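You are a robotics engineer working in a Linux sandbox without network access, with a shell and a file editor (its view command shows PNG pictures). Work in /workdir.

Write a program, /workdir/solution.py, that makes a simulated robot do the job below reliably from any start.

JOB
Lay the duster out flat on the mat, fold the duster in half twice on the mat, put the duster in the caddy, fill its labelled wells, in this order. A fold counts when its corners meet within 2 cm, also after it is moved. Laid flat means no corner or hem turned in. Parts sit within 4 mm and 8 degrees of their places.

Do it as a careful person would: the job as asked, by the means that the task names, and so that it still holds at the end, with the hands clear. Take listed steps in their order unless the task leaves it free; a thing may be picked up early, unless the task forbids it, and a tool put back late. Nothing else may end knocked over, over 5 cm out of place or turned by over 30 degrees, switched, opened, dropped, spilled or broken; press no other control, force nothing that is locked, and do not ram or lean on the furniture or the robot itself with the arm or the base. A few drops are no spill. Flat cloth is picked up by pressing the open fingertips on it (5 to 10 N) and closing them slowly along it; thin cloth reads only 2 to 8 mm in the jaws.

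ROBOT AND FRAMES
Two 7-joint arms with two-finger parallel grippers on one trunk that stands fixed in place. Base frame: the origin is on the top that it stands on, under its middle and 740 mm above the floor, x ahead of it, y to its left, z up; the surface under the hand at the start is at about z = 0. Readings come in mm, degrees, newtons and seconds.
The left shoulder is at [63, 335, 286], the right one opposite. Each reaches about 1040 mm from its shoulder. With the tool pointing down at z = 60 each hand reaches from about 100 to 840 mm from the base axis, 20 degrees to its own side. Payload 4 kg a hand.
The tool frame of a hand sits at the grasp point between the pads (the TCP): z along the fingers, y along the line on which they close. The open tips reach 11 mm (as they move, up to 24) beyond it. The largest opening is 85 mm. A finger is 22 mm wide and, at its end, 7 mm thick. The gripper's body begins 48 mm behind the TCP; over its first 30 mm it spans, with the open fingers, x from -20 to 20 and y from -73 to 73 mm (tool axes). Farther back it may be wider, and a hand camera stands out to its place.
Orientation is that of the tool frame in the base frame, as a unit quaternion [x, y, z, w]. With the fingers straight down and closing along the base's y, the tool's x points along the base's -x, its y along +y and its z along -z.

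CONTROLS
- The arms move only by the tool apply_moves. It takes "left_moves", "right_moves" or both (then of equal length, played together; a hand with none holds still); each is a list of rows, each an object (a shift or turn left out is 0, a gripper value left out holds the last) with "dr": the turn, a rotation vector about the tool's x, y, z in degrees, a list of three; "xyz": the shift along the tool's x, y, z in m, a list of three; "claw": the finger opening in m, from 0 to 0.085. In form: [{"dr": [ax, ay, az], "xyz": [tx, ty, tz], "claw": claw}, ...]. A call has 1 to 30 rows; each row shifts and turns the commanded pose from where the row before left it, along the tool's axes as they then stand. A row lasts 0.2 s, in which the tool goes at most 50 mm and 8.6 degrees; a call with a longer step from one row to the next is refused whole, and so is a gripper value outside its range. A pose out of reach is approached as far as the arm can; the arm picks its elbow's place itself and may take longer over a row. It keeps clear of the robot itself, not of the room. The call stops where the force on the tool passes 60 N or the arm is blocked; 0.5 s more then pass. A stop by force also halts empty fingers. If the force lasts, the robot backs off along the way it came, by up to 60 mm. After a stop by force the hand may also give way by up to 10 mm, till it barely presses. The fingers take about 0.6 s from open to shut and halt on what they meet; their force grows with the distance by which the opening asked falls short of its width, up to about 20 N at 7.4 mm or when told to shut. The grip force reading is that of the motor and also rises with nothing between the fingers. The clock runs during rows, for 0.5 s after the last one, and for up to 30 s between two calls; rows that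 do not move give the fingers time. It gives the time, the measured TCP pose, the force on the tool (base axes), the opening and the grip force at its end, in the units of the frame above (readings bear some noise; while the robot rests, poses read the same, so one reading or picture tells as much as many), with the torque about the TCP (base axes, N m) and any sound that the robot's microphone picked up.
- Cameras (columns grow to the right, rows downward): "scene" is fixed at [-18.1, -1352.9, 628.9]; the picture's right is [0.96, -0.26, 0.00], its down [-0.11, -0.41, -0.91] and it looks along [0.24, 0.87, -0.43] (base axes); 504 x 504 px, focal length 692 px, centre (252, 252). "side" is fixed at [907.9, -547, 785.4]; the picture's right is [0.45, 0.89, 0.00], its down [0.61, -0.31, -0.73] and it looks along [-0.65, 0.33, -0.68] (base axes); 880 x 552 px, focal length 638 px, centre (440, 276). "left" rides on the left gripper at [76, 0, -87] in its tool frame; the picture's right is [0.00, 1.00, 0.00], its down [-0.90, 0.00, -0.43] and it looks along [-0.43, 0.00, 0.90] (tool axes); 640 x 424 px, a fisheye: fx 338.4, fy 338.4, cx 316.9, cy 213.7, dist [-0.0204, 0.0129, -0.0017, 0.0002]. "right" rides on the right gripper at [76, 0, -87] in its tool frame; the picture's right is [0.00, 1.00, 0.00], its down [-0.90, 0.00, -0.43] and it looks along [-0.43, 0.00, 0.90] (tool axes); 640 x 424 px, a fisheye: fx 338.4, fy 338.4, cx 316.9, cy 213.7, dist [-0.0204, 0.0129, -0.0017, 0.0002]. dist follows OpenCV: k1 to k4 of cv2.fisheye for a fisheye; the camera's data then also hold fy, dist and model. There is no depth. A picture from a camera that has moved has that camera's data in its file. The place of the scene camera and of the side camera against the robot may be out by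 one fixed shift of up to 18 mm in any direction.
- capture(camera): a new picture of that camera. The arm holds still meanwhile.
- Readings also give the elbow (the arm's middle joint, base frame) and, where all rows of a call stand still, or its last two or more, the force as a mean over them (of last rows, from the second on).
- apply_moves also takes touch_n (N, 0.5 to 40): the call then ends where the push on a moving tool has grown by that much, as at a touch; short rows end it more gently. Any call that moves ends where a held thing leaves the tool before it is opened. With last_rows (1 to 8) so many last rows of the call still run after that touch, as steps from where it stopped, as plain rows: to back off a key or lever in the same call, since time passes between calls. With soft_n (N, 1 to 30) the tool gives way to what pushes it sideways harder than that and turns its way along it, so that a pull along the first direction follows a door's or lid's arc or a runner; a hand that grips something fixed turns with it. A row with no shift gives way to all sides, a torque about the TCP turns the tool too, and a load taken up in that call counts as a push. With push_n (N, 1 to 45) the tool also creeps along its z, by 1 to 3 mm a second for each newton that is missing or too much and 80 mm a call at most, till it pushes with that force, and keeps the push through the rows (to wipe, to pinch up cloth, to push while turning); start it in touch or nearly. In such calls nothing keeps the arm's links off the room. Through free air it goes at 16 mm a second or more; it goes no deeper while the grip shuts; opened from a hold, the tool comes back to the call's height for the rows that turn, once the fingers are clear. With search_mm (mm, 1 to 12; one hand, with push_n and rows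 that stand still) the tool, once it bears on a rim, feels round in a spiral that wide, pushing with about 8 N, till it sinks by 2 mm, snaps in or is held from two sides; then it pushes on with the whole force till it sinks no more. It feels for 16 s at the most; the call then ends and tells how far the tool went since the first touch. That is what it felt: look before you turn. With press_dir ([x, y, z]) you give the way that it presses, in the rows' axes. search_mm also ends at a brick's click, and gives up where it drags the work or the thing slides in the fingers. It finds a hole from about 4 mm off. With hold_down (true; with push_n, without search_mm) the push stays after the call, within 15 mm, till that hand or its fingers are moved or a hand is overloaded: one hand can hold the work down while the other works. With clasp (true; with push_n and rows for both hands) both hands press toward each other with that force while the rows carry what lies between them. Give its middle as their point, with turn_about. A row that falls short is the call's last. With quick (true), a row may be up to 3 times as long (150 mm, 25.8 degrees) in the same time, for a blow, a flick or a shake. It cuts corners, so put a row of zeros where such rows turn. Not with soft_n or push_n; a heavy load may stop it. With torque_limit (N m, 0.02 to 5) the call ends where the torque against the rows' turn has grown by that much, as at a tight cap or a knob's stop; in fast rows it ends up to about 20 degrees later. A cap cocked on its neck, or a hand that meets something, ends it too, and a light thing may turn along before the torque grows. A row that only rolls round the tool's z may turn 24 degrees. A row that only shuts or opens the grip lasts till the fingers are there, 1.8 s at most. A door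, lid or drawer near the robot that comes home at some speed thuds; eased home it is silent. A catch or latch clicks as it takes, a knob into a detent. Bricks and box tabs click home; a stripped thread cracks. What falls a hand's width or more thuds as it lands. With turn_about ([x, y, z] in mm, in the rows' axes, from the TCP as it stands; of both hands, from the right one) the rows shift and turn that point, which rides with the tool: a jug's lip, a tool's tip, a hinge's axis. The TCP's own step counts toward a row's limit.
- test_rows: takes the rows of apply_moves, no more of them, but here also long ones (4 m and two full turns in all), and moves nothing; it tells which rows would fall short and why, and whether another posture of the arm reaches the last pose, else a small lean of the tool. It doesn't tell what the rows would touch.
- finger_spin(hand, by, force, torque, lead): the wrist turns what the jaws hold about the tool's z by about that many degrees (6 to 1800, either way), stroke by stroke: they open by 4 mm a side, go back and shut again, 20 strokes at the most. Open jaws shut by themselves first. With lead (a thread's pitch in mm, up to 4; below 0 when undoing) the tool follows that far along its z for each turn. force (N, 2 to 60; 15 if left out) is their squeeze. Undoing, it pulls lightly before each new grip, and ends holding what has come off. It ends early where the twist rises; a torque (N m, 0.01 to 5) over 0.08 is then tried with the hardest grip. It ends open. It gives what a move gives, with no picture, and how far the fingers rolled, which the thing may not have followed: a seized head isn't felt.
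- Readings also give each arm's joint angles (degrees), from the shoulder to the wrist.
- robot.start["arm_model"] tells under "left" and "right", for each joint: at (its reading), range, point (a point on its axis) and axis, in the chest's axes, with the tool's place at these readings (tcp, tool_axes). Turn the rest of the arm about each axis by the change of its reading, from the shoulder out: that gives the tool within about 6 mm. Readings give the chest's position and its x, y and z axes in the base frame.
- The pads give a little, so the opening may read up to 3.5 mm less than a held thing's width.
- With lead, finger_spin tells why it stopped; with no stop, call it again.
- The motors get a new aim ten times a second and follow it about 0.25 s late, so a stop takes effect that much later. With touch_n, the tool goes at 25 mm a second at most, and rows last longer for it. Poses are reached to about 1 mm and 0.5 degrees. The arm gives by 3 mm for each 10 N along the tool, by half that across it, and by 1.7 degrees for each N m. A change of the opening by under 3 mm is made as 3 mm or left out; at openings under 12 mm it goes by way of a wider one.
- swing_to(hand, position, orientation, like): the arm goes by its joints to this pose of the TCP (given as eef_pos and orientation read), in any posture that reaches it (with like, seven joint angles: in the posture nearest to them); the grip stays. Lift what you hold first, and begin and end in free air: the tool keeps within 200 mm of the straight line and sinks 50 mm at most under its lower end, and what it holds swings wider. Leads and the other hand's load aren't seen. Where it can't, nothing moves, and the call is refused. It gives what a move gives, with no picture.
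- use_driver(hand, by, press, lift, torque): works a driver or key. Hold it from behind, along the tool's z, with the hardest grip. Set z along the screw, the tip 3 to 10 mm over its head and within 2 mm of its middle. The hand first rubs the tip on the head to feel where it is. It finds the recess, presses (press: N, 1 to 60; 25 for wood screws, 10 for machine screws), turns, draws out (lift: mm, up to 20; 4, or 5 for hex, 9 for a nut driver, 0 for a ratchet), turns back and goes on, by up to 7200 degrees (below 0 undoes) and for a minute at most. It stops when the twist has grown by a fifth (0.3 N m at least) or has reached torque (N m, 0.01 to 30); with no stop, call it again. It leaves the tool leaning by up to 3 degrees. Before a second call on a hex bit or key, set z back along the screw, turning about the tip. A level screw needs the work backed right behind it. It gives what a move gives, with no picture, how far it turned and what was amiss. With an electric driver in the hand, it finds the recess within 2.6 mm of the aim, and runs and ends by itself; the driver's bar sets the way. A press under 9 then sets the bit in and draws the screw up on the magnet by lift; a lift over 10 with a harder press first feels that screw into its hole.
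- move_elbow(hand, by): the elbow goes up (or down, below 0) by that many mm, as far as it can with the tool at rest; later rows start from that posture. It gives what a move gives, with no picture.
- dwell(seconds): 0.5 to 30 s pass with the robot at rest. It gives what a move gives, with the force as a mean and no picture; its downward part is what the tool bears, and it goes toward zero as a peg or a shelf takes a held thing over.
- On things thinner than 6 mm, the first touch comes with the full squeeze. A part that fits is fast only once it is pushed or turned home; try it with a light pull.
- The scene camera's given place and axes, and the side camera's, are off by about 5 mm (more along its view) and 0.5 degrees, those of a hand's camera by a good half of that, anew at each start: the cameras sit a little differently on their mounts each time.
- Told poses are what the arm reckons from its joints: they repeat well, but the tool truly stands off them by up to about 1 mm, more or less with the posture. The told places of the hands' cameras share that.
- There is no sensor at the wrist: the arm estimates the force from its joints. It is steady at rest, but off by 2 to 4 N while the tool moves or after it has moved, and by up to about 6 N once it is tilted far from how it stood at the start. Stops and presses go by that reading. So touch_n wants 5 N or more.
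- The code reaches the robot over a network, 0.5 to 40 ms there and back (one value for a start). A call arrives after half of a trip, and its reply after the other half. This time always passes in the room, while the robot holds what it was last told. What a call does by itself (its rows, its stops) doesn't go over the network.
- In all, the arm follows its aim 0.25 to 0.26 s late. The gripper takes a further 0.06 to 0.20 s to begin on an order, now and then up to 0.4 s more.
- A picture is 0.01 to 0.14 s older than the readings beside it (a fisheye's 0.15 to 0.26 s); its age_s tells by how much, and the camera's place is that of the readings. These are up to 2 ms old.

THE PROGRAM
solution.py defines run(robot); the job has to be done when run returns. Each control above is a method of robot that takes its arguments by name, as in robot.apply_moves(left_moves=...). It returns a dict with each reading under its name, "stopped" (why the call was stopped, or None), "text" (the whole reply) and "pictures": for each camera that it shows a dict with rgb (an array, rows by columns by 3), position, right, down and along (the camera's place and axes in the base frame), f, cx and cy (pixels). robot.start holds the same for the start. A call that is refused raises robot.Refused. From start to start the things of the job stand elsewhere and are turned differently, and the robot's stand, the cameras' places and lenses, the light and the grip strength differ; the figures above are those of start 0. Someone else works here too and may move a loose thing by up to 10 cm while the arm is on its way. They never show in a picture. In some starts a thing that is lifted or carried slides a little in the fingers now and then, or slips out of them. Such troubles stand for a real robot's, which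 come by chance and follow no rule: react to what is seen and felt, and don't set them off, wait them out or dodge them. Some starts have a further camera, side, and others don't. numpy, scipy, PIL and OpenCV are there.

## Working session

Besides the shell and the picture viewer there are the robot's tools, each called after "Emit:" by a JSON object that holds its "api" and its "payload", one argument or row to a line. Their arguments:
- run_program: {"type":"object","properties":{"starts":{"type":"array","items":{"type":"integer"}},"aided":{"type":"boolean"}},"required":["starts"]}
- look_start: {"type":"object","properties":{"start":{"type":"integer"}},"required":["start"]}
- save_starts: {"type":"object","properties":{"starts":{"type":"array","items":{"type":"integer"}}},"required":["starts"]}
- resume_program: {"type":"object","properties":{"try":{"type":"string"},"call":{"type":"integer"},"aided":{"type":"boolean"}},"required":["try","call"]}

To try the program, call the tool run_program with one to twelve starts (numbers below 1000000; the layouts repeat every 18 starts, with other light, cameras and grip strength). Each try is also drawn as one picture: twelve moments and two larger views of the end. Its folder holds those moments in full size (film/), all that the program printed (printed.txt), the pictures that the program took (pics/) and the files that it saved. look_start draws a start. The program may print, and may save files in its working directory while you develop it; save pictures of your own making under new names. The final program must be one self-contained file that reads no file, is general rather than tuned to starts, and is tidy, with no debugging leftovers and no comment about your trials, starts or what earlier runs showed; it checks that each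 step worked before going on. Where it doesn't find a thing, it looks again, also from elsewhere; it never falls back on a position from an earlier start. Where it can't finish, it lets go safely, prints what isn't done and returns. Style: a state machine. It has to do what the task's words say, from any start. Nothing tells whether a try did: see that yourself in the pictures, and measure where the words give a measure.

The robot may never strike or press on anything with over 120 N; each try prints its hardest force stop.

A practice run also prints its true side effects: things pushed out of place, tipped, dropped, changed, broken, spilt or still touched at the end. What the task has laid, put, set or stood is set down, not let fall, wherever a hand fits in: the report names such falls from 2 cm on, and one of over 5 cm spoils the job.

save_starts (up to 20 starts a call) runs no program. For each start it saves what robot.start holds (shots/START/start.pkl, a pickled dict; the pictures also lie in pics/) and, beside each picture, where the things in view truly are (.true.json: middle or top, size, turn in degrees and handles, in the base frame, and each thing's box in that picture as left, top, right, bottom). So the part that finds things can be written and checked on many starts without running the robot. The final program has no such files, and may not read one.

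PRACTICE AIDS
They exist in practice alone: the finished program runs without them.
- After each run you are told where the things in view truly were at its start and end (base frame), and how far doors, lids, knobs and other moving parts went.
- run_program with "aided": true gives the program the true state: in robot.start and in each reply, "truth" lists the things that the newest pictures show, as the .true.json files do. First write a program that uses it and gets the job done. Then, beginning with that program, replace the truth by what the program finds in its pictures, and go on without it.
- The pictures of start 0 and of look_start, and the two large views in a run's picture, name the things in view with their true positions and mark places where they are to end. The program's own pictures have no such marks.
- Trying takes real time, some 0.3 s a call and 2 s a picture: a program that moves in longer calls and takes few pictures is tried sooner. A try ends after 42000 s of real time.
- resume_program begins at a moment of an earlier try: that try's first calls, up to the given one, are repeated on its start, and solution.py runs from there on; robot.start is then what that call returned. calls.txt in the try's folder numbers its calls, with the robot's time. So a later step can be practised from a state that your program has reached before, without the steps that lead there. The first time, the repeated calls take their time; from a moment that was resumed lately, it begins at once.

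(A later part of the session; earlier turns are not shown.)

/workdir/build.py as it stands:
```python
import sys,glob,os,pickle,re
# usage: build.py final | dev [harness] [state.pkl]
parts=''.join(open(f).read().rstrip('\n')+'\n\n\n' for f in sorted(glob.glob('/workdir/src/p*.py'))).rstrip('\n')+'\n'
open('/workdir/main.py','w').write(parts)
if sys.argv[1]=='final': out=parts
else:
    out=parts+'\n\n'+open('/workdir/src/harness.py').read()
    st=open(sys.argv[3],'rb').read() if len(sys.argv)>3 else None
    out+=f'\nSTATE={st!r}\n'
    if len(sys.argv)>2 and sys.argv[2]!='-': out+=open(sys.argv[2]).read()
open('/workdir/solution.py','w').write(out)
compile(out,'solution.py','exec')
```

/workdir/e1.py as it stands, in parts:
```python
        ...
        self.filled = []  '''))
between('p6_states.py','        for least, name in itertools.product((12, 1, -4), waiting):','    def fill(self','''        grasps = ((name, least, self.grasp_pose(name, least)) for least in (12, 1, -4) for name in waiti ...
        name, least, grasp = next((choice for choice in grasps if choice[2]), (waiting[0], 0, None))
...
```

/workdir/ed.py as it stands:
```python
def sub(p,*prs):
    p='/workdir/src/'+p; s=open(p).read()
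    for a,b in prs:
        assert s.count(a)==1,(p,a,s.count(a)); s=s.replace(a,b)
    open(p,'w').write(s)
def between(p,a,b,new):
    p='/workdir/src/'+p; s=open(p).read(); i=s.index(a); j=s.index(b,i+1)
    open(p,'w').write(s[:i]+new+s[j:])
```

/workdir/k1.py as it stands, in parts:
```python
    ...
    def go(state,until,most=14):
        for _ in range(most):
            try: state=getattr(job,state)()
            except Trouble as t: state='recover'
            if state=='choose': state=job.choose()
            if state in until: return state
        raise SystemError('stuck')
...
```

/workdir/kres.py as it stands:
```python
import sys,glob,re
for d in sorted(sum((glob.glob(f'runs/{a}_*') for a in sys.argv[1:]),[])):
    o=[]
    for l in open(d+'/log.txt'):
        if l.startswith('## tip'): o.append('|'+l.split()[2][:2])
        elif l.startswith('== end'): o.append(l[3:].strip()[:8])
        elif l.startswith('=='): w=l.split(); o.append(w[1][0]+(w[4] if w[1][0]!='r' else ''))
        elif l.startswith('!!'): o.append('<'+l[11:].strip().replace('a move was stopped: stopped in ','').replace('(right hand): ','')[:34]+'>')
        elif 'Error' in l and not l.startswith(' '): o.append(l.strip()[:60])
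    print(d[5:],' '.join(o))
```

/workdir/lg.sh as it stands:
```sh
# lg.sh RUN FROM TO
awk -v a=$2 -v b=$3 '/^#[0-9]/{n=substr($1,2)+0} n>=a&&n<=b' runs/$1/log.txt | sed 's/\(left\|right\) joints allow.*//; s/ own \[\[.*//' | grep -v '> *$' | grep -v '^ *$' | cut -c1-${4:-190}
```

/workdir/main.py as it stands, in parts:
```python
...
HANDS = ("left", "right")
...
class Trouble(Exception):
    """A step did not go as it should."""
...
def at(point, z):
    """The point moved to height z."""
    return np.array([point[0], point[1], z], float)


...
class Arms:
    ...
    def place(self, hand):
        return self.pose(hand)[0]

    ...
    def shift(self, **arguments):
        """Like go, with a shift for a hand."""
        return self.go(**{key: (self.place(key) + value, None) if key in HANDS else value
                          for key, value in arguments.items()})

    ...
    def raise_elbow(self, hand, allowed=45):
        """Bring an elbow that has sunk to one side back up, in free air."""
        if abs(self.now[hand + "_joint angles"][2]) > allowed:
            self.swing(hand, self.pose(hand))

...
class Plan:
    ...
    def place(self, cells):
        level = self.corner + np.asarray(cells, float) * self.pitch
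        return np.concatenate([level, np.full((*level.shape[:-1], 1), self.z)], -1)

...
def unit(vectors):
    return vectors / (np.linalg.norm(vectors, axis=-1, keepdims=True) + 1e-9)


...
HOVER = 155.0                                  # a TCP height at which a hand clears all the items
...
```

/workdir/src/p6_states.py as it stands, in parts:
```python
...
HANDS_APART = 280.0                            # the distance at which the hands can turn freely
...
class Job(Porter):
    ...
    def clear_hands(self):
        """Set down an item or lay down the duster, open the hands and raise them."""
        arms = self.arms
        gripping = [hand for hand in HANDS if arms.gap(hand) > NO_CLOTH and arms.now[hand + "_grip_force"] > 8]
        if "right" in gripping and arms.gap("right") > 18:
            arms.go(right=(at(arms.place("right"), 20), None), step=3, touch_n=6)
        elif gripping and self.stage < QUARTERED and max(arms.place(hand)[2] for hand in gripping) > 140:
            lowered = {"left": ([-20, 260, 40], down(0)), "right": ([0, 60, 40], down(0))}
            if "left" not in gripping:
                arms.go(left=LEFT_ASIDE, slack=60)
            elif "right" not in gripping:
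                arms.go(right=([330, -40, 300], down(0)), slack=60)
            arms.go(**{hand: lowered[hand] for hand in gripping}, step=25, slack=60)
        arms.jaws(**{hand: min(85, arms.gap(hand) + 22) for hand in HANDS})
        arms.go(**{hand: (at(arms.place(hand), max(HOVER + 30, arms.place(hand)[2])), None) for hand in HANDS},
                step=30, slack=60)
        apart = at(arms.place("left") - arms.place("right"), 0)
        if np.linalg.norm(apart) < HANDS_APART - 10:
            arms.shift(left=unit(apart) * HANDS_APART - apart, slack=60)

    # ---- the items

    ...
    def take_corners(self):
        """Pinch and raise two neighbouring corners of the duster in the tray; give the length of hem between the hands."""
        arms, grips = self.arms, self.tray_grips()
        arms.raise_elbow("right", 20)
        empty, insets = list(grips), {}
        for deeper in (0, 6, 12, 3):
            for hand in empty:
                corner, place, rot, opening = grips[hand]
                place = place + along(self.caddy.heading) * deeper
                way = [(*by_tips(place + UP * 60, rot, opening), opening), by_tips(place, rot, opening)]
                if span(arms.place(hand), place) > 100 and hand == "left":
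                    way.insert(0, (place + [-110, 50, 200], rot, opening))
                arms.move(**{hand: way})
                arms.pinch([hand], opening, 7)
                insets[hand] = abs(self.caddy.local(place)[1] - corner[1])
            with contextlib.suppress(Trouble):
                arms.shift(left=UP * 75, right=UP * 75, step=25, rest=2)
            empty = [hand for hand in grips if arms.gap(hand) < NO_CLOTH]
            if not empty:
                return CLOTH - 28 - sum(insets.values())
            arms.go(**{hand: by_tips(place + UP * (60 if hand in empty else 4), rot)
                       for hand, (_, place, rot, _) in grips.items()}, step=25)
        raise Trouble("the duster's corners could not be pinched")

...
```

```bash
cd /workdir && python - <<'E'
from ed import *
sub('p6_states.py',("""        arms.go(**{hand: (at(arms.place(hand), max(HOVER + 30, arms.place(hand)[2])), None) for hand in HANDS},
                step=30, slack=60)
""","""        with contextlib.suppress(Trouble):
            arms.go(**{hand: (at(arms.place(hand), max(HOVER + 30, arms.place(hand)[2])), None) for hand in HANDS},
                    step=30, slack=60)
        if min(arms.place(hand)[2] for hand in HANDS) < HOVER - 30:
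            raise Trouble("the hands could not be raised")
"""),("""            arms.shift(left=unit(apart) * HANDS_APART - apart, slack=60)
""","""            arms.shift(left=unit(apart) * HANDS_APART - apart, slack=60)
        arms.raise_elbow("right", 70)
"""))
E
python build.py dev k1.py
```

```text
(no output)
```

Emit:
{"api": "run_program", "payload": {
  "starts": [57,58,59,60,63,1018],
  "aided": true
}}

```text
start 57: the program ran to its end; ended at 1059 s after 607 calls; force stops 0; side effects: none; picture: runs/159_start57/film.png
truly, at the start (base frame, mm): duster middle [456.0, -515.0, 17.0], its own corners [[326.0, -582.0, 12.0], [513.0, -657.0, 5.0], [578.0, -510.0, 5.0], [387.0, -388.0, 5.0]], 35% lying open; mat top [110.0, -103.0, 2.0], turned 45.0 degrees; caddy top [454.0, -515.0, 4.0], turned 67.0 degrees; caddy middle [469.0, -479.0, 13.0], turned -23.0 degrees; tool oil dropper middle [194.0, -448.0, 54.0], turned -1.0 degrees; polish tin middle [360.0, -206.0, 24.0], turned 28.0 degrees; grease stick middle [229.0, -393.0, 40.0], turned -55.0 degrees; round brush middle [353.0, -293.0, 53.0], turned -21.0 degrees; deep twenty-four socket middle [584.0, -682.0, 33.0], turned -57.0 degrees; spark plug socket middle [641.0, -624.0, 32.0], turned -66.0 degrees; short thirty-two socket middle [524.0, -744.0, 19.0], turned 151.0 degrees; drive adaptor middle [705.0, -565.0, 20.0], turned -58.0 degrees; tall socket extension middle [638.0, -740.0, 63.0], turned -75.0 degrees; deep twenty-seven socket middle [698.0, -679.0, 33.0], turned -60.0 degrees; deep eighteen socket middle [576.0, -797.0, 33.0], turned 165.0 degrees
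truly, at the end (base frame, mm): duster middle [457.0, -515.0, 17.0], its own corners [[326.0, -582.0, 12.0], [512.0, -658.0, 5.0], [579.0, -510.0, 5.0], [387.0, -388.0, 5.0]], 35% lying open; mat top [110.0, -103.0, 2.0], turned 45.0 degrees; caddy top [454.0, -515.0, 4.0], turned 67.0 degrees; caddy middle [470.0, -479.0, 13.0], turned -23.0 degrees; tool oil dropper middle [438.0, -334.0, 58.0], turned 168.0 degrees; polish tin middle [497.0, -361.0, 27.0], turned 0.0 degrees; grease stick middle [553.0, -384.0, 44.0], turned 93.0 degrees; round brush middle [600.0, -405.0, 57.0], turned 14.0 degrees; drive adaptor middle [705.0, -565.0, 20.0], turned -58.0 degrees; spark plug socket middle [641.0, -624.0, 32.0], turned -66.0 degrees; short twenty-four socket middle [756.0, -619.0, 19.0], turned 175.0 degrees; deep twenty-four socket middle [584.0, -682.0, 33.0], turned -57.0 degrees; deep twenty-seven socket middle [698.0, -679.0, 33.0], turned -60.0 degrees; tall socket extension middle [638.0, -740.0, 63.0], turned -75.0 degrees; short thirty-two socket middle [524.0, -744.0, 19.0], turned 151.0 degrees; deep eighteen socket middle [576.0, -797.0, 33.0], turned 165.0 degrees

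start 58: the program ran to its end; ended at 1112 s after 678 calls; force stops 0; side effects: none; picture: runs/159_start58/film.png
truly, at the start (base frame, mm): duster middle [392.0, -526.0, 17.0], its own corners [[246.0, -512.0, 12.0], [364.0, -676.0, 5.0], [498.0, -587.0, 5.0], [402.0, -381.0, 5.0]], 34% lying open; mat top [110.0, -103.0, 2.0], turned 45.0 degrees; caddy top [390.0, -525.0, 4.0], turned 34.0 degrees; caddy middle [423.0, -503.0, 13.0], turned -56.0 degrees; tool oil dropper middle [174.0, -436.0, 54.0], turned -32.0 degrees; polish tin middle [396.0, -255.0, 23.0], turned 71.0 degrees; grease stick middle [266.0, -404.0, 40.0], turned 110.0 degrees; round brush middle [287.0, -322.0, 53.0], turned -50.0 degrees; deep twenty-four socket middle [584.0, -682.0, 33.0], turned -57.0 degrees; spark plug socket middle [641.0, -624.0, 32.0], turned -66.0 degrees; short thirty-two socket middle [524.0, -744.0, 19.0], turned 151.0 degrees; tall socket extension middle [638.0, -740.0, 63.0], turned -75.0 degrees; drive adaptor middle [705.0, -565.0, 20.0], turned -58.0 degrees
truly, at the end (base frame, mm): duster middle [392.0, -526.0, 17.0], its own corners [[246.0, -512.0, 12.0], [364.0, -676.0, 5.0], [498.0, -587.0, 5.0], [402.0, -381.0, 5.0]], 34% lying open; mat top [110.0, -103.0, 2.0], turned 45.0 degrees; caddy top [390.0, -525.0, 4.0], turned 34.0 degrees; caddy middle [423.0, -503.0, 13.0], turned -56.0 degrees; tool oil dropper middle [801.0, -315.0, 54.0], turned -157.0 degrees; polish tin middle [715.0, -332.0, 23.0], turned 71.0 degrees; grease stick middle [613.0, -129.0, 40.0], turned 46.0 degrees; round brush middle [442.0, -161.0, 53.0], turned 83.0 degrees; drive adaptor middle [705.0, -565.0, 20.0], turned -58.0 degrees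; short twenty-four socket middle [756.0, -619.0, 19.0], turned 175.0 degrees; spark plug socket middle [641.0, -624.0, 32.0], turned -66.0 degrees; deep twenty-seven socket middle [698.0, -679.0, 33.0], turned -60.0 degrees; leaflet middle [1053.0, -645.0, 133.0], turned -45.0 degrees; deep twenty-four socket middle [584.0, -682.0, 33.0], turned -57.0 degrees

start 59: the program ran to its end; ended at 994 s after 560 calls; force stops 0; side effects: none; picture: runs/159_start59/film.png
truly, at the start (base frame, mm): duster middle [466.0, -448.0, 17.0], its own corners [[320.0, -467.0, 12.0], [471.0, -601.0, 5.0], [582.0, -484.0, 5.0], [443.0, -305.0, 5.0]], 35% lying open; mat top [110.0, -103.0, 2.0], turned 45.0 degrees; caddy top [463.0, -447.0, 4.0], turned 47.0 degrees; caddy middle [490.0, -419.0, 13.0], turned -43.0 degrees; tool oil dropper middle [228.0, -455.0, 54.0], turned -172.0 degrees; polish tin middle [323.0, -252.0, 24.0], turned -44.0 degrees; grease stick middle [263.0, -380.0, 40.0], turned 171.0 degrees; round brush middle [295.0, -304.0, 53.0], turned -50.0 degrees; deep twenty-four socket middle [584.0, -682.0, 33.0], turned -57.0 degrees; short thirty-two socket middle [524.0, -744.0, 19.0], turned 151.0 degrees; tall socket extension middle [638.0, -740.0, 63.0], turned -75.0 degrees; spark plug socket middle [641.0, -624.0, 32.0], turned -66.0 degrees; deep eighteen socket middle [576.0, -797.0, 33.0], turned 165.0 degrees; deep twenty-seven socket middle [698.0, -679.0, 33.0], turned -60.0 degrees; drive adaptor middle [705.0, -565.0, 20.0], turned -58.0 degrees; short twenty-four socket middle [756.0, -619.0, 19.0], turned 175.0 degrees
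truly, at the end (base frame, mm): duster middle [467.0, -450.0, 17.0], its own corners [[319.0, -466.0, 13.0], [473.0, -604.0, 5.0], [584.0, -486.0, 5.0], [445.0, -307.0, 5.0]], 35% lying open; mat top [110.0, -103.0, 2.0], turned 45.0 degrees; caddy top [465.0, -449.0, 4.0], turned 47.0 degrees; caddy middle [492.0, -420.0, 13.0], turned -43.0 degrees; tool oil dropper middle [510.0, -274.0, 58.0], turned 162.0 degrees; polish tin middle [558.0, -318.0, 27.0], turned -65.0 degrees; grease stick middle [602.0, -358.0, 44.0], turned 109.0 degrees; round brush middle [639.0, -394.0, 57.0], turned 30.0 degrees; drive adaptor middle [705.0, -565.0, 20.0], turned -58.0 degrees; spark plug socket middle [641.0, -624.0, 32.0], turned -66.0 degrees; short twenty-four socket middle [756.0, -619.0, 19.0], turned 175.0 degrees; deep twenty-seven socket middle [698.0, -679.0, 33.0], turned -60.0 degrees; deep twenty-four socket middle [584.0, -682.0, 33.0], turned -57.0 degrees; tall socket extension middle [638.0, -740.0, 63.0], turned -75.0 degrees; short thirty-two socket middle [524.0, -744.0, 19.0], turned 151.0 degrees; deep eighteen socket middle [576.0, -797.0, 33.0], turned 165.0 degrees

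start 60: the program ran to its end; ended at 338 s after 181 calls; force stops 0; side effects: none; picture: runs/159_start60/film.png
truly, at the start (base frame, mm): duster middle [397.0, -514.0, 17.0], its own corners [[255.0, -551.0, 12.0], [421.0, -664.0, 5.0], [517.0, -535.0, 5.0], [356.0, -374.0, 5.0]], 35% lying open; mat top [110.0, -103.0, 2.0], turned 45.0 degrees; caddy top [394.0, -513.0, 4.0], turned 54.0 degrees; caddy middle [417.0, -481.0, 13.0], turned -36.0 degrees; tool oil dropper middle [256.0, -383.0, 54.0], turned 10.0 degrees; polish tin middle [415.0, -163.0, 24.0], turned 163.0 degrees; grease stick middle [164.0, -302.0, 42.0], turned 2.0 degrees; round brush middle [323.0, -303.0, 53.0], turned -28.0 degrees; deep twenty-four socket middle [584.0, -682.0, 33.0], turned -57.0 degrees; spark plug socket middle [641.0, -624.0, 32.0], turned -66.0 degrees; short thirty-two socket middle [524.0, -744.0, 19.0], turned 151.0 degrees; tall socket extension middle [638.0, -740.0, 63.0], turned -75.0 degrees
truly, at the end (base frame, mm): duster middle [397.0, -514.0, 17.0], its own corners [[255.0, -551.0, 12.0], [421.0, -664.0, 5.0], [517.0, -535.0, 5.0], [356.0, -374.0, 5.0]], 35% lying open; mat top [110.0, -103.0, 2.0], turned 45.0 degrees; caddy top [394.0, -513.0, 4.0], turned 54.0 degrees; caddy middle [417.0, -481.0, 13.0], turned -36.0 degrees; tool oil dropper middle [697.0, -249.0, 54.0], turned 10.0 degrees; polish tin middle [713.0, -333.0, 23.0], turned 161.0 degrees; grease stick middle [595.0, -146.0, 40.0], turned 107.0 degrees; round brush middle [708.0, -208.0, 14.0], turned -99.0 degrees

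start 63: the program ran to its end; ended at 931 s after 535 calls; force stops 0; side effects: none; picture: runs/159_start63/film.png
truly, at the start (base frame, mm): duster middle [409.0, -511.0, 17.0], its own corners [[263.0, -524.0, 12.0], [407.0, -664.0, 5.0], [523.0, -552.0, 5.0], [393.0, -367.0, 5.0]], 35% lying open; mat top [110.0, -103.0, 2.0], turned 45.0 degrees; caddy top [407.0, -510.0, 4.0], turned 45.0 degrees; caddy middle [434.0, -483.0, 13.0], turned -45.0 degrees; tool oil dropper middle [206.0, -420.0, 54.0], turned -105.0 degrees; polish tin middle [362.0, -257.0, 23.0], turned 96.0 degrees; grease stick middle [258.0, -356.0, 40.0], turned -135.0 degrees; round brush middle [316.0, -374.0, 53.0], turned -57.0 degrees; deep twenty-four socket middle [584.0, -682.0, 33.0], turned -57.0 degrees; spark plug socket middle [641.0, -624.0, 32.0], turned -66.0 degrees; short thirty-two socket middle [524.0, -744.0, 19.0], turned 151.0 degrees; tall socket extension middle [638.0, -740.0, 63.0], turned -75.0 degrees
truly, at the end (base frame, mm): duster middle [409.0, -511.0, 17.0], its own corners [[263.0, -523.0, 12.0], [407.0, -664.0, 5.0], [524.0, -553.0, 5.0], [393.0, -367.0, 5.0]], 35% lying open; mat top [110.0, -103.0, 2.0], turned 45.0 degrees; caddy top [407.0, -510.0, 4.0], turned 44.0 degrees; caddy middle [435.0, -483.0, 13.0], turned -46.0 degrees; tool oil dropper middle [460.0, -337.0, 58.0], turned -107.0 degrees; polish tin middle [504.0, -381.0, 27.0], turned 16.0 degrees; grease stick middle [548.0, -426.0, 44.0], turned 6.0 degrees; round brush middle [583.0, -463.0, 57.0], turned -57.0 degrees; drive adaptor middle [705.0, -565.0, 20.0], turned -58.0 degrees; spark plug socket middle [641.0, -624.0, 32.0], turned -66.0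 degrees; deep twenty-four socket middle [584.0, -682.0, 33.0], turned -57.0 degrees; short twenty-four socket middle [756.0, -619.0, 19.0], turned 175.0 degrees; deep twenty-seven socket middle [698.0, -679.0, 33.0], turned -60.0 degrees; tall socket extension middle [638.0, -740.0, 63.0], turned -75.0 degrees; short thirty-two socket middle [524.0, -744.0, 19.0], turned 151.0 degrees; deep eighteen socket middle [576.0, -797.0, 33.0], turned 165.0 degrees

start 1018: the program ran to its end; ended at 608 s after 325 calls; force stops 0; side effects: none; picture: runs/159_start1018/film.png
truly, at the start (base frame, mm): duster middle [475.0, -422.0, 17.0], its own corners [[329.0, -411.0, 12.0], [450.0, -572.0, 5.0], [582.0, -480.0, 5.0], [482.0, -276.0, 5.0]], 34% lying open; mat top [110.0, -103.0, 2.0], turned 45.0 degrees; caddy top [473.0, -420.0, 4.0], turned 36.0 degrees; caddy middle [505.0, -398.0, 13.0], turned -54.0 degrees; tool oil dropper middle [239.0, -440.0, 54.0], turned -92.0 degrees; polish tin middle [356.0, -237.0, 23.0], turned -18.0 degrees; grease stick middle [458.0, -188.0, 40.0], turned -69.0 degrees; round brush middle [283.0, -365.0, 53.0], turned -75.0 degrees; deep twenty-four socket middle [584.0, -682.0, 33.0], turned -57.0 degrees; short thirty-two socket middle [524.0, -744.0, 19.0], turned 151.0 degrees; spark plug socket middle [641.0, -624.0, 32.0], turned -66.0 degrees; tall socket extension middle [638.0, -740.0, 63.0], turned -75.0 degrees; deep eighteen socket middle [576.0, -797.0, 33.0], turned 165.0 degrees; drive adaptor middle [705.0, -565.0, 20.0], turned -58.0 degrees; deep twenty-seven socket middle [698.0, -679.0, 33.0], turned -60.0 degrees; short twenty-four socket middle [756.0, -619.0, 19.0], turned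 175.0 degrees
truly, at the end (base frame, mm): duster middle [475.0, -422.0, 17.0], its own corners [[329.0, -411.0, 12.0], [450.0, -572.0, 5.0], [582.0, -480.0, 5.0], [482.0, -276.0, 5.0]], 34% lying open; mat top [110.0, -103.0, 2.0], turned 45.0 degrees; caddy top [473.0, -420.0, 4.0], turned 36.0 degrees; caddy middle [505.0, -398.0, 13.0], turned -54.0 degrees; tool oil dropper middle [562.0, -145.0, 54.0], turned -153.0 degrees; polish tin middle [679.0, -264.0, 23.0], turned -35.0 degrees; grease stick middle [731.0, -315.0, 40.0], turned -84.0 degrees; round brush middle [372.0, -157.0, 15.0], turned 39.0 degrees
```

```bash
cd /workdir; python kres.py 159
```

```text
159_start1018 s0 |gr r p27 p55 p68 p81 |br r p109 |oi r p161 |br r p205 r p219 r p232 r p246 r p260 p273 p286 p299 p312 SystemError: stuck
159_start57 s0 |br r p25 p38 p52 p80 p93 |oi r p121 p134 p162 p175 p203 |gr r p231 p244 p273 |br r p299 r p313 r p327 p340 p367 f380 |br r p409 p422 f450 |gr r p479 p507 f535 |br r p563 f591 end ok [
159_start58 s0 r p21 p34 p47 p64 |br r p92 <row 5 the held thing left the tool> r p111 p124 |oi r p169 |gr r p212 f240 f255 f268 f281 f294 |br r p319 f347 f361 f374 f387 f400 |br r p426 p439 <a swing was stopped: stopped the h> r p459 <row 3 the held thing left the tool> r p475 f505 f519 f532 f545 f560 |gr r p585 f613 f626 f639 f652 f665 end ok [
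159_start59 s0 |br r p26 p39 p52 p80 p95 <the oil is not in the hand> r |br r p131 p145 |br r p188 r p204 r p220 p234 <a swing was stopped: stopped the h> r p256 |gr r p297 p310 f339 |br r p368 f396 |gr r p425 p437 p439 f467 |br r p498 f526 <row 4 the held thing left the tool> r f544 end ok [
159_start60 s0 |br r p25 p38 p52 p80 p93 |br r p121 <the brush cannot be reached> r p131 <the brush cannot be reached> r p141 <the brush cannot be reached> r p151 <the brush cannot be reached> r p161 <the brush cannot be reached> r p171 <the brush cannot be reached> r p181 <the brush cannot be reached> SystemError: stuck
159_start63 s0 |br r p25 p38 p51 p80 |br r p108 |gr r p151 p164 p166 p194 |gr r p220 p233 p235 f263 f278 |br r p307 <a swing was stopped: stopped the h> r p329 f357 <row 6 the held thing left the tool> r f374 <row 5 the held thing left the tool> r f390 |gr r p419 p431 f460 |br r p489 f519 end ok [
```

```bash
cd /workdir && sh lg.sh 159_start58 236 270 170
```

```text
#236 t=424.0 sw r [364.7 290.2 153. ] F=[-1.9  2.3 -0.7] gap=48.4 J=[  5  46   1  71 -26  76 124] 
#237 t=425.5 sw r [373.8 294.  153.7] F=[-0.8  2.1  0.3] gap=48.4 J=[  9  44  -2  71 -12  71 118] 
#238 t=426.7 sw r [382.8 298.  154.2] F=[-0.8  1.4 -0.4] gap=48.4 J=[ 16  41   0  75  -1  65 115] 
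#239 t=428.2 sw r [392.1 301.2 155.2] F=[0.8 1.  0.7] gap=48.4 J=[ 21  39  -2  81  13  56 108] 
#240 t=429.8 sw r [401.4 304.9 155.1] F=[0.6 1.1 2. ] gap=48.4 J=[27 37 -1 89 31 47 96] 
== fill after call 240 rt=462 cpu=47
#241 t=436.6 ap r [507.8 201.3 154.9] F=[0.1 2.  1. ] gap=85.3 J=[ 22  44  40  78 -30  68 -56] 
#242 t=439.4 ap r [639.2 284.9 153.8] F=[-0.6  1.9  0.7] gap=85.3 J=[   8   62   46   41  -49   83 -113] 
#243 t=442.2 sw r [639.7 284.3 153.5] F=[-0.1  1.3  0.1] gap=85.3 J=[  -5   59    1   39   -9   76 -127] 
#244 capture right
      true grease stick [324.6 289.2  40. ] tilt 0
   standing 35 [638.7 336.9   0. ] 0 0.73
#245 t=443.3 ap r [637.8 334.6 154.4] F=[-0.3  1.6 -0.1] gap=55.1 J=[  -2   66    2   23   -9   84 -131] 
#246 t=447.6 ap r [638.8 335.6  63.2] F=[-0.4  1.5  1. ] gap=55.1 J=[  -2   69    2   33  -10   71 -129] 
#247 t=448.4 ap r [638.9 334.1  62. ] F=[-0.4  1.1  0.9] gap=55.1 J=[  -2   70    2   32  -10   72 -129] 
#248 t=449.7 ap r [637.8 334.3  61.8] F=[-0.   1.3  1.1] gap=35.7 J=[  -2   70    2   32  -10   72 -129] 
#249 capture right
   held 35 [ 8.4  0.  62.1] was [10. -0. 61.] tilt -0.6
#250 t=451.5 ap r [638.  335.5  79.8] F=[0.8 2.  0.8] gap=35.7 J=[   0   66    6   36  -11   69 -144] 
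#251 capture right
      true tool oil dropper [638.5 337.3  72. ] tilt 1
   held 35 [ 8.6  0.  61.6] was [10. -0. 61.] tilt 0.0
#252 t=453.1 ap r [638.  336.   62.9] F=[0.6 1.  1.1] gap=35.7 J=[   0   68    6   36  -11   68 -144] 
#253 t=455.2 ap r [638.1 335.7  61.8] F=[0.3 1.7 4.1] gap=35.7 J=[   0   68    6   36  -11   68 -144] 
#254 t=456.5 ap r [638.  335.5  59. ] F=[0.2 2.2 2.7] gap=53.6 J=[   0   68    6   36  -11   68 -144] 
#255 t=458.0 ap r [637.5 334.7 154.2] F=[-0.4  0.8  0.1] gap=53.6 J=[   0   64    6   27  -11   81 -146] 
== fill after call 255 rt=484 cpu=48
#256 t=459.2 ap r [638.2 287.3 156.6] F=[0.7 2.3 0.5] gap=85.3 J=[  -4   58    3   41  -10   75 -126] 
#257 capture right
      true tool oil dropper [638.5 337.3  54. ] tilt 0
   standing 35 [639.3 339.5   0. ] 0 0.73
#258 t=460.5 ap r [639.8 337.4 154.3] F=[1.3 1.1 0.4] gap=55.1 J=[  -8   66   -4   27  -15   80 -111] 
#259 t=464.7 ap r [639.2 337.9  61.8] F=[0.5 2.9 2.1] gap=55.1 J=[  -8   69   -4   37  -15   67 -107] 
#260 t=465.4 ap r [639.  337.9  62.4] F=[0.1 2.1 1.6] gap=55.1 J=[  -8   69   -5   38  -16   67 -107] 
#261 t=467.2 ap r [639.1 337.9  62.3] F=[0.1 2.1 1.7] gap=36.0 J=[  -8   69   -5   38  -16   67 -107] 
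#262 capture right
   held 35 [21.9  0.  60. ] was [22.2  0.  58.2] tilt -1.7
#263 t=468.9 ap r [637.4 336.   80.5] F=[0.8 1.3 0.1] gap=36.0 J=[  -8   67   -5   38  -16   68 -107] 
#264 capture right
      true tool oil dropper [637.1 335.9  72. ] tilt 0
   held 35 [21.5  0.  60.1] was [22.2  0.  58.2] tilt -1.5
#265 t=470.5 ap r [637.2 336.5  62.9] F=[0.5 1.8 0.7] gap=36.0 J=[  -8   68   -5   39  -16   66 -107] 
#266 t=472.6 ap r [637.5 336.6  62.2] F=[0.1 1.6 4.8] gap=36.0 J=[  -8   68   -5   39  -16   66 -107] 
#267 t=473.9 ap r [638.1 335.9  60. ] F=[-0.4  2.9  1.7] gap=52.8 J=[  -8   68   -5   39  -16   66 -106] 
#268 t=475.3 ap r [638.  336.  155.4] F=[0.6 1.8 0.3] gap=52.8 J=[  -8   64   -4   31  -16   78 -110] 
== fill after call 268 rt=498 cpu=48
#269 t=476.7 ap r [638.7 287.4 155.5] F=[-0.5  2.9  0.4] gap=84.7 J=[  -4   58    4   40  -12   76 -126] 
#270 capture right
      true tool oil dropper [637.8 336.6  54. ] tilt 0
   standing 35 [637.5 337.7   0. ] 0 0.75
```

```bash
cd /workdir && cat src/p2_view.py
```

```text
# ---------------------------------------------------------------- pictures

class View:
    """A picture of a hand camera, placed in the work frame.

    mount is how the camera truly sits: a shift (mm) and a turn (degrees) in its own axes.
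    white is the colour of the lit table, by which the colours are divided.
    """

    def __init__(self, picture, frame, mount=np.zeros(6), white=np.ones(3)):
        self.picture = picture
        told = Rotation.from_matrix(np.array([picture["right"], picture["down"], picture["along"]]).T)
        self.place = frame.from_base(picture["position"] + told.apply(mount[:3]))
        self.axes = (frame.turn.inv() * told * Rotation.from_rotvec(mount[3:], degrees=True)).as_matrix()
        self.focal = np.array([picture["f"], picture.get("fy", picture["f"])])
        self.centre = np.array([picture["cx"], picture["cy"]])
        self.white = np.asarray(white, np.float32)

    def rgb(self):
        return cv2.GaussianBlur(np.asarray(self.picture["rgb"], np.float32), (0, 0), 0.7) / self.white

    def _radius(self, angle):
        """How far from the centre, in focal lengths, a ray at this angle to the axis lands."""
        if self.picture.get("model") != "fisheye":
            return np.tan(np.minimum(angle, 1.4))
        return angle * np.polyval([*self.picture["dist"][::-1], 1.0], angle ** 2)

    def pixels(self, points):
        local = (np.asarray(points, float) - self.place) @ self.axes
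        off = np.hypot(local[..., 0], local[..., 1]) + 1e-9
        scale = self._radius(np.arctan2(off, local[..., 2])) / off
        return self.centre + self.focal * local[..., :2] * scale[..., None]

    def rays(self, pixels):
        flat = (np.asarray(pixels, float) - self.centre) / self.focal
        off = np.linalg.norm(flat, axis=-1, keepdims=True) + 1e-12
        table = np.linspace(0, 1.4, 1400)
        angle = np.interp(off, self._radius(table), table)
        return np.concatenate([flat / off * np.sin(angle), np.cos(angle)], -1) @ self.axes.T

    def hits(self, pixels, z):
        """Where the rays through pixels meet the level z."""
        rays = self.rays(pixels)
        return self.place + rays * ((z - self.place[2]) / np.minimum(rays[..., 2:], -1e-3))

    def sample(self, layer, points, outside):
        """What a layer of the picture holds where the points of a grid are seen."""
        pixels = self.pixels(points).astype(np.float32)
        return cv2.remap(layer, pixels, None, cv2.INTER_LINEAR, borderValue=(outside,) * 3)

    def colours(self, points):
        return self.sample(self.rgb, points, math.nan)

    def paints(self):
        """For each paint of the items, where the picture shows it."""
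        red, green, blue = np.moveaxis(self.rgb, -1, 0)
        greenish = green > 1.22 * red + 0.02
        sheen = (blue < 0.58) & (blue > 1.13 * red) & (blue < 1.3 * red)
        masks = {"red": (red > 1.7 * green) & (red > 1.5 * blue) & (red > 0.22),
                 "blue": (blue > 1.5 * green) & (blue > 1.9 * red) & (blue > 0.22),
                 "green": greenish & (green > 1.18 * blue),
                 "wood": (red > 1.12 * green) & (red < 1.65 * green) & (blue > 0.55 * green)
                 & (blue < 0.92 * green) & (red > 0.27),
                 "dark": ((self.rgb.max(-1) < 0.37) | sheen) & ~greenish}
        return {paint: cv2.GaussianBlur(mask.astype(np.float32), (0, 0), 1.0) for paint, mask in masks.items()}

    def edges(self):
        """How clear an edge, from 0 to 1, runs across the picture at each pixel, and up and down it.

        A change of hue counts for more than one of brightness, which may be a shadow's.
        """
        tones = np.log(self.rgb + 0.1)
        tones = 1.8 * (tones - 0.67 * tones.mean(-1, keepdims=True))
        slopes = (ndimage.gaussian_filter(tones, (1, 1, 0), order=order) for order in ((1, 0, 0), (0, 1, 0)))
        return [np.tanh(np.linalg.norm(slope, axis=-1) / 0.16) for slope in slopes]

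    def aim(self, z=0.0):
        return self.hits(self.centre, z)


class Plan:
    """A square of a view redrawn as seen from straight above: rows along u, columns along v."""

    def __init__(self, view, middle, reach, z, pitch=1.0):
        self.pitch, self.z = pitch, z
        self.corner = np.array(middle[:2], float) - reach
        cells = np.arange(int(2 * reach / pitch))
        self.points = self.place(np.stack(np.meshgrid(cells, cells, indexing="ij"), -1))
        self.rgb = view.colours(self.points)
        self.seen = ~np.isnan(self.rgb[..., 0])
        self.rgb[~self.seen] = 0

    def place(self, cells):
        level = self.corner + np.asarray(cells, float) * self.pitch
        return np.concatenate([level, np.full((*level.shape[:-1], 1), self.z)], -1)

    def outlines(self, mask):
        """The outlines of the patches of a mask as (area, points), the largest first."""
        found = cv2.findContours(mask.astype(np.uint8), cv2.RETR_EXTERNAL, cv2.CHAIN_APPROX_NONE)[0]
        return sorted(((cv2.contourArea(c) * self.pitch ** 2, self.place(c[:, 0, ::-1])) for c in found),
                      key=lambda patch: -patch[0])


def tidy(mask, size=3):
    disc = cv2.getStructuringElement(cv2.MORPH_ELLIPSE, (size, size))
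    return cv2.morphologyEx(mask.astype(np.uint8), cv2.MORPH_OPEN, disc) > 0


def is_mat(rgb):
    red, green, blue = np.moveaxis(rgb, -1, 0)
    return (green > 1.35 * red + 0.02) & (blue < 1.45 * green) & (green < 0.7)


def is_cloth(rgb):
    red, green, blue = np.moveaxis(rgb, -1, 0)
    return (blue < 0.8 * green - 0.02) & (red > 1.02 * green) & (red > 0.13)


def fit_line(points, tolerance=2.0):
    """The level line that most of the points lie on: a point of it, its direction, their share."""
    points = np.asarray(points, float)[:, :2]
    picks = points[np.linspace(0, len(points) - 1, min(len(points), 24)).astype(int)]
    best = np.ones(len(points), bool)
    count = 0
    for a, b in itertools.combinations(picks, 2):
        if span(a, b) > 8:
            near = np.abs((points - a) @ along(heading_of(b - a) + 90)[:2]) < tolerance
            if near.sum() > count:
                best, count = near, near.sum()
    middle = points[best].mean(0)
    return at(middle, 0), at(np.linalg.svd(points[best] - middle, full_matrices=False)[2][0], 0), best.mean()


def crossing(one, other):
    (a, da, _), (b, db, _) = one, other
    return a + da * np.cross(b - a, db)[2] / np.cross(da, db)[2]


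def fit_sides(outline, depth):
    """Lines along the four sides of a four-sided outline, those facing about -v, +u, +v and -u."""
    angle = wrap(cv2.minAreaRect(outline[:, :2].astype(np.float32))[2], 90)
    normals = np.array([along(angle + turn) for turn in (-90, 0, 90, 180)])
    heights = outline @ normals.T
    depths = heights.max(0) - heights
    return [fit_line(outline[(depths.argmin(1) == side) & (depths[:, side] < depth)]) for side in range(4)]


def corners_of(sides):
    """The corners at (-u, -v), (+u, -v), (+u, +v) and (-u, +v)."""
    return np.array([crossing(sides[i - 1], sides[i]) for i in range(4)])


def find_mat(view):
    """The middle of the mat and the heading of an edge, or None."""
    plan = Plan(view, view.aim(), 600, MAT_TOP, 2.0)
    patches = [points for area, points in plan.outlines(tidy(is_mat(plan.rgb), 7)) if area > 20000]
    if not patches:
        return None
    sides = fit_sides(np.vstack(patches), 10)
    corners = corners_of(sides)
    edges = np.roll(corners, -1, 0) - corners
    lengths = np.linalg.norm(edges, axis=1)
    if lengths.min() < CLOTH or np.ptp(lengths) > 0.06 * lengths.max():
        return None
    first = heading_of(edges[0])
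    return corners.mean(0), first + np.mean([wrap(heading_of(edge) - first, 90) for edge in edges])


# ---------------------------------------------------------------- the caddy

class Caddy:
    """Where the caddy stands: the middle of its tray and the heading of its row of wells."""

    TRAY = 112.0                 # half the tray's inner width
    FLOOR, TOP = 4.0, 26.0
    ROW = 159.0                  # the wells' row lies this far to the left of the tray's middle
    WELLS = {"oil": (-85.8, 38.0), "polish": (-21.8, 55.0), "grease": (39.2, 32.0), "brush": (90.4, 29.0)}

    def __init__(self, middle, heading):
        self.middle, self.heading = at(middle, 0), heading

    def place(self, ahead, left, z=0.0):
        return self.middle + along(self.heading) * ahead + along(self.heading + 90) * left + UP * z

    def local(self, points):
        return (points - self.middle) @ np.array([along(self.heading), along(self.heading + 90), UP]).T

    def well(self, name):
        return self.place(self.WELLS[name][0], self.ROW, self.TOP)

    def distance(self, points):
        """The level distance of points from the caddy's outline, below 0 inside it."""
        over = np.abs(self.local(points)[..., :2] - [0, 39]) - [116, 155]
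        return np.linalg.norm(np.maximum(over, 0), axis=-1) + np.minimum(over.max(-1), 0)

    @classmethod
    def through(cls, wells):
        """The caddy that has its wells, two at least, at the given places."""
        offsets = [cls.WELLS[name][0] for name in wells]
        row, start = np.polyfit(offsets, np.array(list(wells.values())), 1)
        heading = heading_of(row)
        start += (row - along(heading)) * np.mean(offsets)
        return cls(start - along(heading + 90) * cls.ROW, heading)


def trace_disc(view, middle, diameter):
    """The middle of a level disc near a point that is darker than its surroundings, or None."""
    spokes = np.array([along(angle) for angle in np.arange(0, 360, 6.0)])
    terms = np.c_[spokes[:, :2], np.ones(len(spokes))]
    pixel = max(0.5, np.linalg.norm(view.place - middle) / view.focal[0])
    for width in (min(7.0, 0.3 * diameter), 2 + 1.5 * pixel):
        radii = diameter / 2 + np.arange(-width, width + 0.1, 0.2)
        grey = view.colours(middle + spokes[:, None] * radii[:, None]).min(-1)
        good = ~np.isnan(grey).any(1) & (grey[:, 0] < 0.65 * grey[:, -1])
        rise = ndimage.gaussian_filter1d(np.nan_to_num(grey), 3, axis=1, order=1, mode="nearest")
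        peak = np.maximum(rise - 0.6 * rise.max(1, keepdims=True), 0) + 1e-12
        edge = peak @ radii / peak.sum(1)
        for tolerance in (3.0, 2 * pixel, 1.4 * pixel, pixel):
            if good.mean() < 0.55:
                return None
            fit = np.linalg.lstsq(terms[good], edge[good], rcond=None)[0]
            good &= np.abs(terms @ fit - edge) < tolerance + span(fit, (0, 0)) ** 2 / diameter
        middle = middle + at(fit, 0)
    return middle if abs(2 * fit[2] - diameter) < 3 + 2 * pixel else None


def trace_wells(view, caddy):
    traced = {name: trace_disc(view, caddy.well(name), size) for name, (_, size) in Caddy.WELLS.items()}
    return {name: middle for name, middle in traced.items() if middle is not None}


def find_wells(view, least=3):
    """The middles of the open wells by name; empty where fewer than least are seen."""
    plan = Plan(view, view.aim(Caddy.TOP), 450, Caddy.TOP)
    grey = plan.rgb.mean(-1)
    around = cv2.morphologyEx(grey, cv2.MORPH_CLOSE, np.ones((65, 65), np.uint8))
    holes = []
    for share in (0.55, 0.4, 0.25):
        for area, points in plan.outlines(tidy(plan.seen & (grey < share * around), 9)):
            middle, radius = cv2.minEnclosingCircle(points[:, :2].astype(np.float32))
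            if 11 < radius < 32 and area > 0.75 * math.pi * radius ** 2:
                if all(span(middle, other) > 8 for other, _ in holes):
                    holes.append((at(middle, Caddy.TOP), 2 * radius))
    best = {}
    for pair in itertools.permutations(holes, 2):
        for names in itertools.combinations(Caddy.WELLS, 2):
            offsets, sizes = zip(*(Caddy.WELLS[name] for name in names))
            if (abs(span(pair[0][0], pair[1][0]) - (offsets[1] - offsets[0])) < 5
                    and all(abs(hole[1] - size) < 6 for hole, size in zip(pair, sizes))):
                traced = trace_wells(view, Caddy.through({n: hole[0] for n, hole in zip(names, pair)}))
                if len(traced) > len(best):
                    best = traced
    return best if len(best) >= least else {}


def calibrate(pictures, frame):
    """How the camera sits on its mount, from the wells seen from several sides, and the misfit in mm."""
    sightings = []
    for picture in pictures:
        view = View(picture, frame)
        wells = find_wells(view)
        if wells:
            sightings.append((picture, list(wells), view.pixels(list(wells.values()))))
            caddy = Caddy.through(wells)
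    if len(sightings) < 3:
        return np.zeros(6), math.inf

    def misses(unknown):
        moved = Caddy(caddy.middle[:2] + unknown[6:8], caddy.heading + unknown[8])
        found = [View(picture, frame, unknown[:6]).hits(pixels, Caddy.TOP) - [moved.well(n) for n in names]
                 for picture, names, pixels in sightings]
        return np.r_[np.vstack(found)[:, :2].ravel(), unknown[:6] * [0.15, 0.15, 0.1, 1, 1, 1]]

    best = optimize.least_squares(misses, np.zeros(9))
    return best.x[:6], math.sqrt(np.mean(best.fun[:-6] ** 2))


def table_colour(views, caddy):
    """The colour of the lit table behind the wells."""
    grid = np.array([[caddy.place(ahead, left) for ahead in range(-110, 111, 5)] for left in range(215, 300, 5)])
    colours = np.vstack([view.colours(grid).reshape(-1, 3) for view in views])
    colours = colours[~np.isnan(colours[:, 0])]
    light = colours.sum(1)
    low, high = np.percentile(light, [70, 90])
    return np.median(colours[(light >= low) & (light <= high)], 0)
```

```bash
cd /workdir && sh lg.sh 159_start1018 203 212 170; sh lg.sh 159_start1018 260 300 150 | grep -v ' ap l ' | cut -c1-150 | head -70
```

```text
#203 capture right
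#204 t=354.2 ap r [382.  -17.3 263.8] F=[ 0.1 -0.4  1.1] gap=85.2 J=[ -6   9   9 106  -4  73 -19] 
#205 capture right
   standing 52 [517.7 286.8   0. ] 0 0.55
   lying 52 [538.6 262.9  26. ] 119 0.61
   standing 30 [590.5 287.9   0. ] 0 0.49
   lying 30 [561.4 268.4  15. ] 34 0.41
   standing 26 [458.4  44.9  48. ] 0 0.29
   lying 26 [459.6 427.7  13. ] 2 0.58
   standing 35 [352.1 289.9   0. ] 0 0.53
   lying 35 [378.8 249.3  17.5] 121 0.32
== park after call 205 rt=375 cpu=27
#206 t=360.5 ap r [506.  419.7 155.1] F=[-1.1  1.1  2.6] gap=0.0 J=[ -2  48  -8  77 -42  33 -14] 
#207 t=365.1 ap r [506.8 420.   53.6] F=[-0.2  1.2  2.4] gap=0.0 J=[ -7  58 -16  79 -46  21  -2] 
#208 t=367.3 ap r [507.1 420.3  47.9] F=[0.6 1.3 3.6] gap=0.0 J=[ -7  59 -17  79 -46  21  -2] 
#209 t=368.4 ap r [507.3 407.8  47.2] F=[-0.1  0.2  1.9] gap=0.0 J=[ -9  58 -18  81 -46  20   0] 
#210 t=369.7 ap r [506.5 407.9 155.7] F=[-1.1 -1.3  1.5] gap=0.0 J=[ -4  47 -10  79 -42  31 -12] 
== recover after call 210 rt=386 cpu=28
#211 t=371.2 ap l [-71.7 270.4 299.6] F=[-0.4 -1.1 -0.6] gap=85.2 J=[ 56  -4  11 112   1  72  -1] 
#211 t=371.2 ap r [506.8 407.6 154.7] F=[-0.8 -1.   2. ] gap=22.0 J=[ -4  47 -10  79 -42  31 -12] 
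#212 t=372.1 ap l [-71.7 270.4 299.6] F=[ 0.  -1.  -0.6] gap=85.2 J=[ 56  -4  11 112   1  72  -1] 
#212 t=372.1 ap r [506.7 408.3 185.8] F=[-1.2  0.5  1.5] gap=22.0 J=[ -3  44  -8  78 -40  35 -16] 
#260 capture right
   standing 52 [516.3 286.3   0. ] 0 0.53
   lying 52 [487.  276.3  26. ] 25 0.63
   standing 30 [588.6 287.6   0. ] 0 0.47
   lying 30 [565.  272.2  15. ] 35 0.42
   standing 26 [458.2  45.1  48. ] 0 0.27
   lying 26 [459.1 382.4  13. ] 1 0.58
   standing 35 [352.1 288.8   0. ] 0 0.53
   lying 35 [377.5 249.2  17.5] 121 0.32
== park after call 260 rt=483 cpu=42
#261 t=485.5 ap r [513.7 379.2 170.4] F=[0.7 0.7 0.7] gap=85.2 J=[  8  53   0  50  -8  68 -49] 
#262 capture right
   lying 26 [462.1 385.5  13. ] 2 0.86
#263 t=487.8 ap r [513.9 377.7 167.2] F=[1.3 0.4 0.6] gap=46.5 J=[  8  53   0  50  -8  68 -49] 
#264 t=493.8 ap r [513.3 377.8  32.2] F=[0.1 1.1 1.2] gap=46.5 J=[  7  61   0  59  -9  51 -47] 
#265 t=494.6 ap r [514.6 377.9  32.3] F=[0.7 0.7 1.1] gap=46.5 J=[  7  61   0  58  -9  51 -46] 
#266 t=495.7 ap r [514.5 377.9  32.1] F=[0.6 0.7 1.2] gap=26.5 J=[  7  61   0  59  -9  51 -46] 
#267 capture right
      true round brush [513.4 381.8  14. ] tilt 90
   held 26 [-52.3   0.   19.1] was [-53.6  -0.   20.2] tilt -2.2
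#268 t=506.9 ap r [224.9 151.3  51.7] F=[ 0.6 -0.9  0.7] gap=26.5 J=[  4  45 -39 109  34  52  65] 
#269 capture right
      true round brush [224.9 147.1  33. ] tilt 90
   held 26 [-52.8   0.   19.6] was [-53.6  -0.   20.2] tilt -2.7
#270 t=508.5 ap r [225.  150.6  34.4] F=[1.  0.  1.9] gap=26.5 J=[  5  47 -38 110  36  50  64] 
#271 t=510.6 ap r [225.1 150.7  34.3] F=[ 0.8 -0.4  4.3] gap=26.5 J=[  5  47 -38 110  36  50  64] 
#272 t=511.8 ap r [224.9 150.5  32.2] F=[ 0.5 -0.1  1. ] gap=44.5 J=[  6  47 -37 110  36  50  64] 
#273 t=513.4 ap r [224.4 150.8 155.3] F=[ 1.2 -0.2  0.3] gap=44.5 J=[  0  34 -46 104  25  66  72] 
== park after call 273 rt=514 cpu=47
#274 t=514.9 ap r [217.7 147.3 169.9] F=[-1.   0.1  0.6] gap=85.2 J=[ 12  24 -42 115  38  57  53] 
#275 capture right
      true round brush [225.6 149.2  15. ] tilt 89
   lying 26 [281.3 142.4  13. ] 173 0.87
#276 t=516.4 ap r [218.7 149.1 167.2] F=[ 0.  -0.6  0.7] gap=46.5 J=[ 12  24 -42 115  38  57  52] 
#277 t=522.5 ap r [218.7 149.1  29.3] F=[ 0.1 -0.8  1.5] gap=46.5 J=[ 24  40 -27 124  61  39  28] 
#278 t=523.3 ap r [219.  149.7  29. ] F=[ 0.1 -0.8  0.6] gap=46.5 J=[ 23  41 -27 123  60  39  29] 
#279 t=524.6 ap r [219.6 149.5  29. ] F=[-0.3 -1.   1.1] gap=26.5 J=[ 23  40 -27 123  60  39  29] 
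#280 capture right
   held 26 [-53.6   0.   30.3] was [-53.6  -0.   31.7] tilt -1.5
#281 t=530.3 ap r [218.3 146.6  47. ] F=[-0.4 -0.2 -0.4] gap=26.5 J=[ 22  38 -30 123  57  41  32] 
#282 capture right
      true round brush [224.9 145.7  33. ] tilt 89
   held 26 [-54.2   0.   29.4] was [-53.6  -0.   31.7] tilt -0.6
#283 t=532.0 ap r [217.3 146.9  30.1] F=[-0.8 -0.6  0.8] gap=26.5 J=[ 24  40 -27 124  60  39  28] 
#284 t=534.1 ap r [217.6 146.9  29.1] F=[-1.4 -1.7  6.4] gap=26.5 J=[ 24  40 -27 124  60  39  28] 
#285 t=535.9 ap r [217.6 147.   29. ] F=[-1.  -0.8  1.1] gap=44.0 J=[ 24  40 -27 124  60  39  28] 
#286 t=537.5 ap r [218.6 147.6 153.5] F=[-0.5 -0.2  0.4] gap=44.0 J=[ 14  25 -40 117  39  55  51] 
== park after call 286 rt=538 cpu=52
#287 t=539.0 ap r [216.9 146.5 168.4] F=[-0.5 -0.9  0.5] gap=85.2 J=[ 12  23 -41 116  37  57  53] 
#288 capture right
      true round brush [224.2 146.4  15. ] tilt 90
   lying 26 [279.7 139.9  13. ] 173 0.89
#289 t=540.5 ap r [218.  147.3 168.3] F=[-0.4 -0.8  0.4] gap=46.5 J=[ 12  23 -41 115  37  57  53] 
#290 t=546.6 ap r [218.2 147.2  28.2] F=[ 0.5 -1.1  0.7] gap=46.5 J=[ 25  40 -26 124  60  38  28] 
#291 t=547.4 ap r [216.6 148.   29.4] F=[ 1.  -1.3  0.1] gap=46.5 J=[ 25  40 -26 124  60  38  28] 
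#292 t=548.7 ap r [216.9 147.7  29.2] F=[ 0.5 -0.8  0.3] gap=26.5 J=[ 25  40 -26 124  60  38  28] 
#293 capture right
   held 26 [-53.9   0.   30.4] was [-54.5  -0.   32.7] tilt -0.6
#294 t=554.3 ap r [216.8 146.7  47. ] F=[-0.6 -1.1 -0.2] gap=26.5 J=[ 23  38 -28 123  57  40  31] 
#295 capture right
      true round brush [224.2 146.4  33. ] tilt 90
   held 26 [-54.3   0.   30.5] was [-54.5  -0.   32.7] tilt -0.6
#296 t=556.0 ap r [217.1 146.8  30.4] F=[ 0.1 -1.2  0.1] gap=26.5 J=[ 25  40 -26 124  60  38  28] 
#297 t=558.1 ap r [216.9 147.1  29. ] F=[ 0.2 -2.6  5.3] gap=26.5 J=[ 25  40 -26 124  60  38  28] 
#298 t=559.9 ap r [216.8 147.1  28.9] F=[ 0.3 -1.8  0. ] gap=44.0 J=[ 25  40 -26 124  60  38  28] 
#299 t=561.4 ap r [216.7 146.9 153.5] F=[ 0.8 -0.8 -0.3] gap=44.0 J=[ 14  24 -39 117  39  54  51] 
== park after call 299 rt=561 cpu=57
#300 t=562.9 ap r [217.9 147.4 167.1] F=[-0.2 -0.5  1.3] gap=85.2 J=[ 13  23 -40 116  37  56  54] 
```

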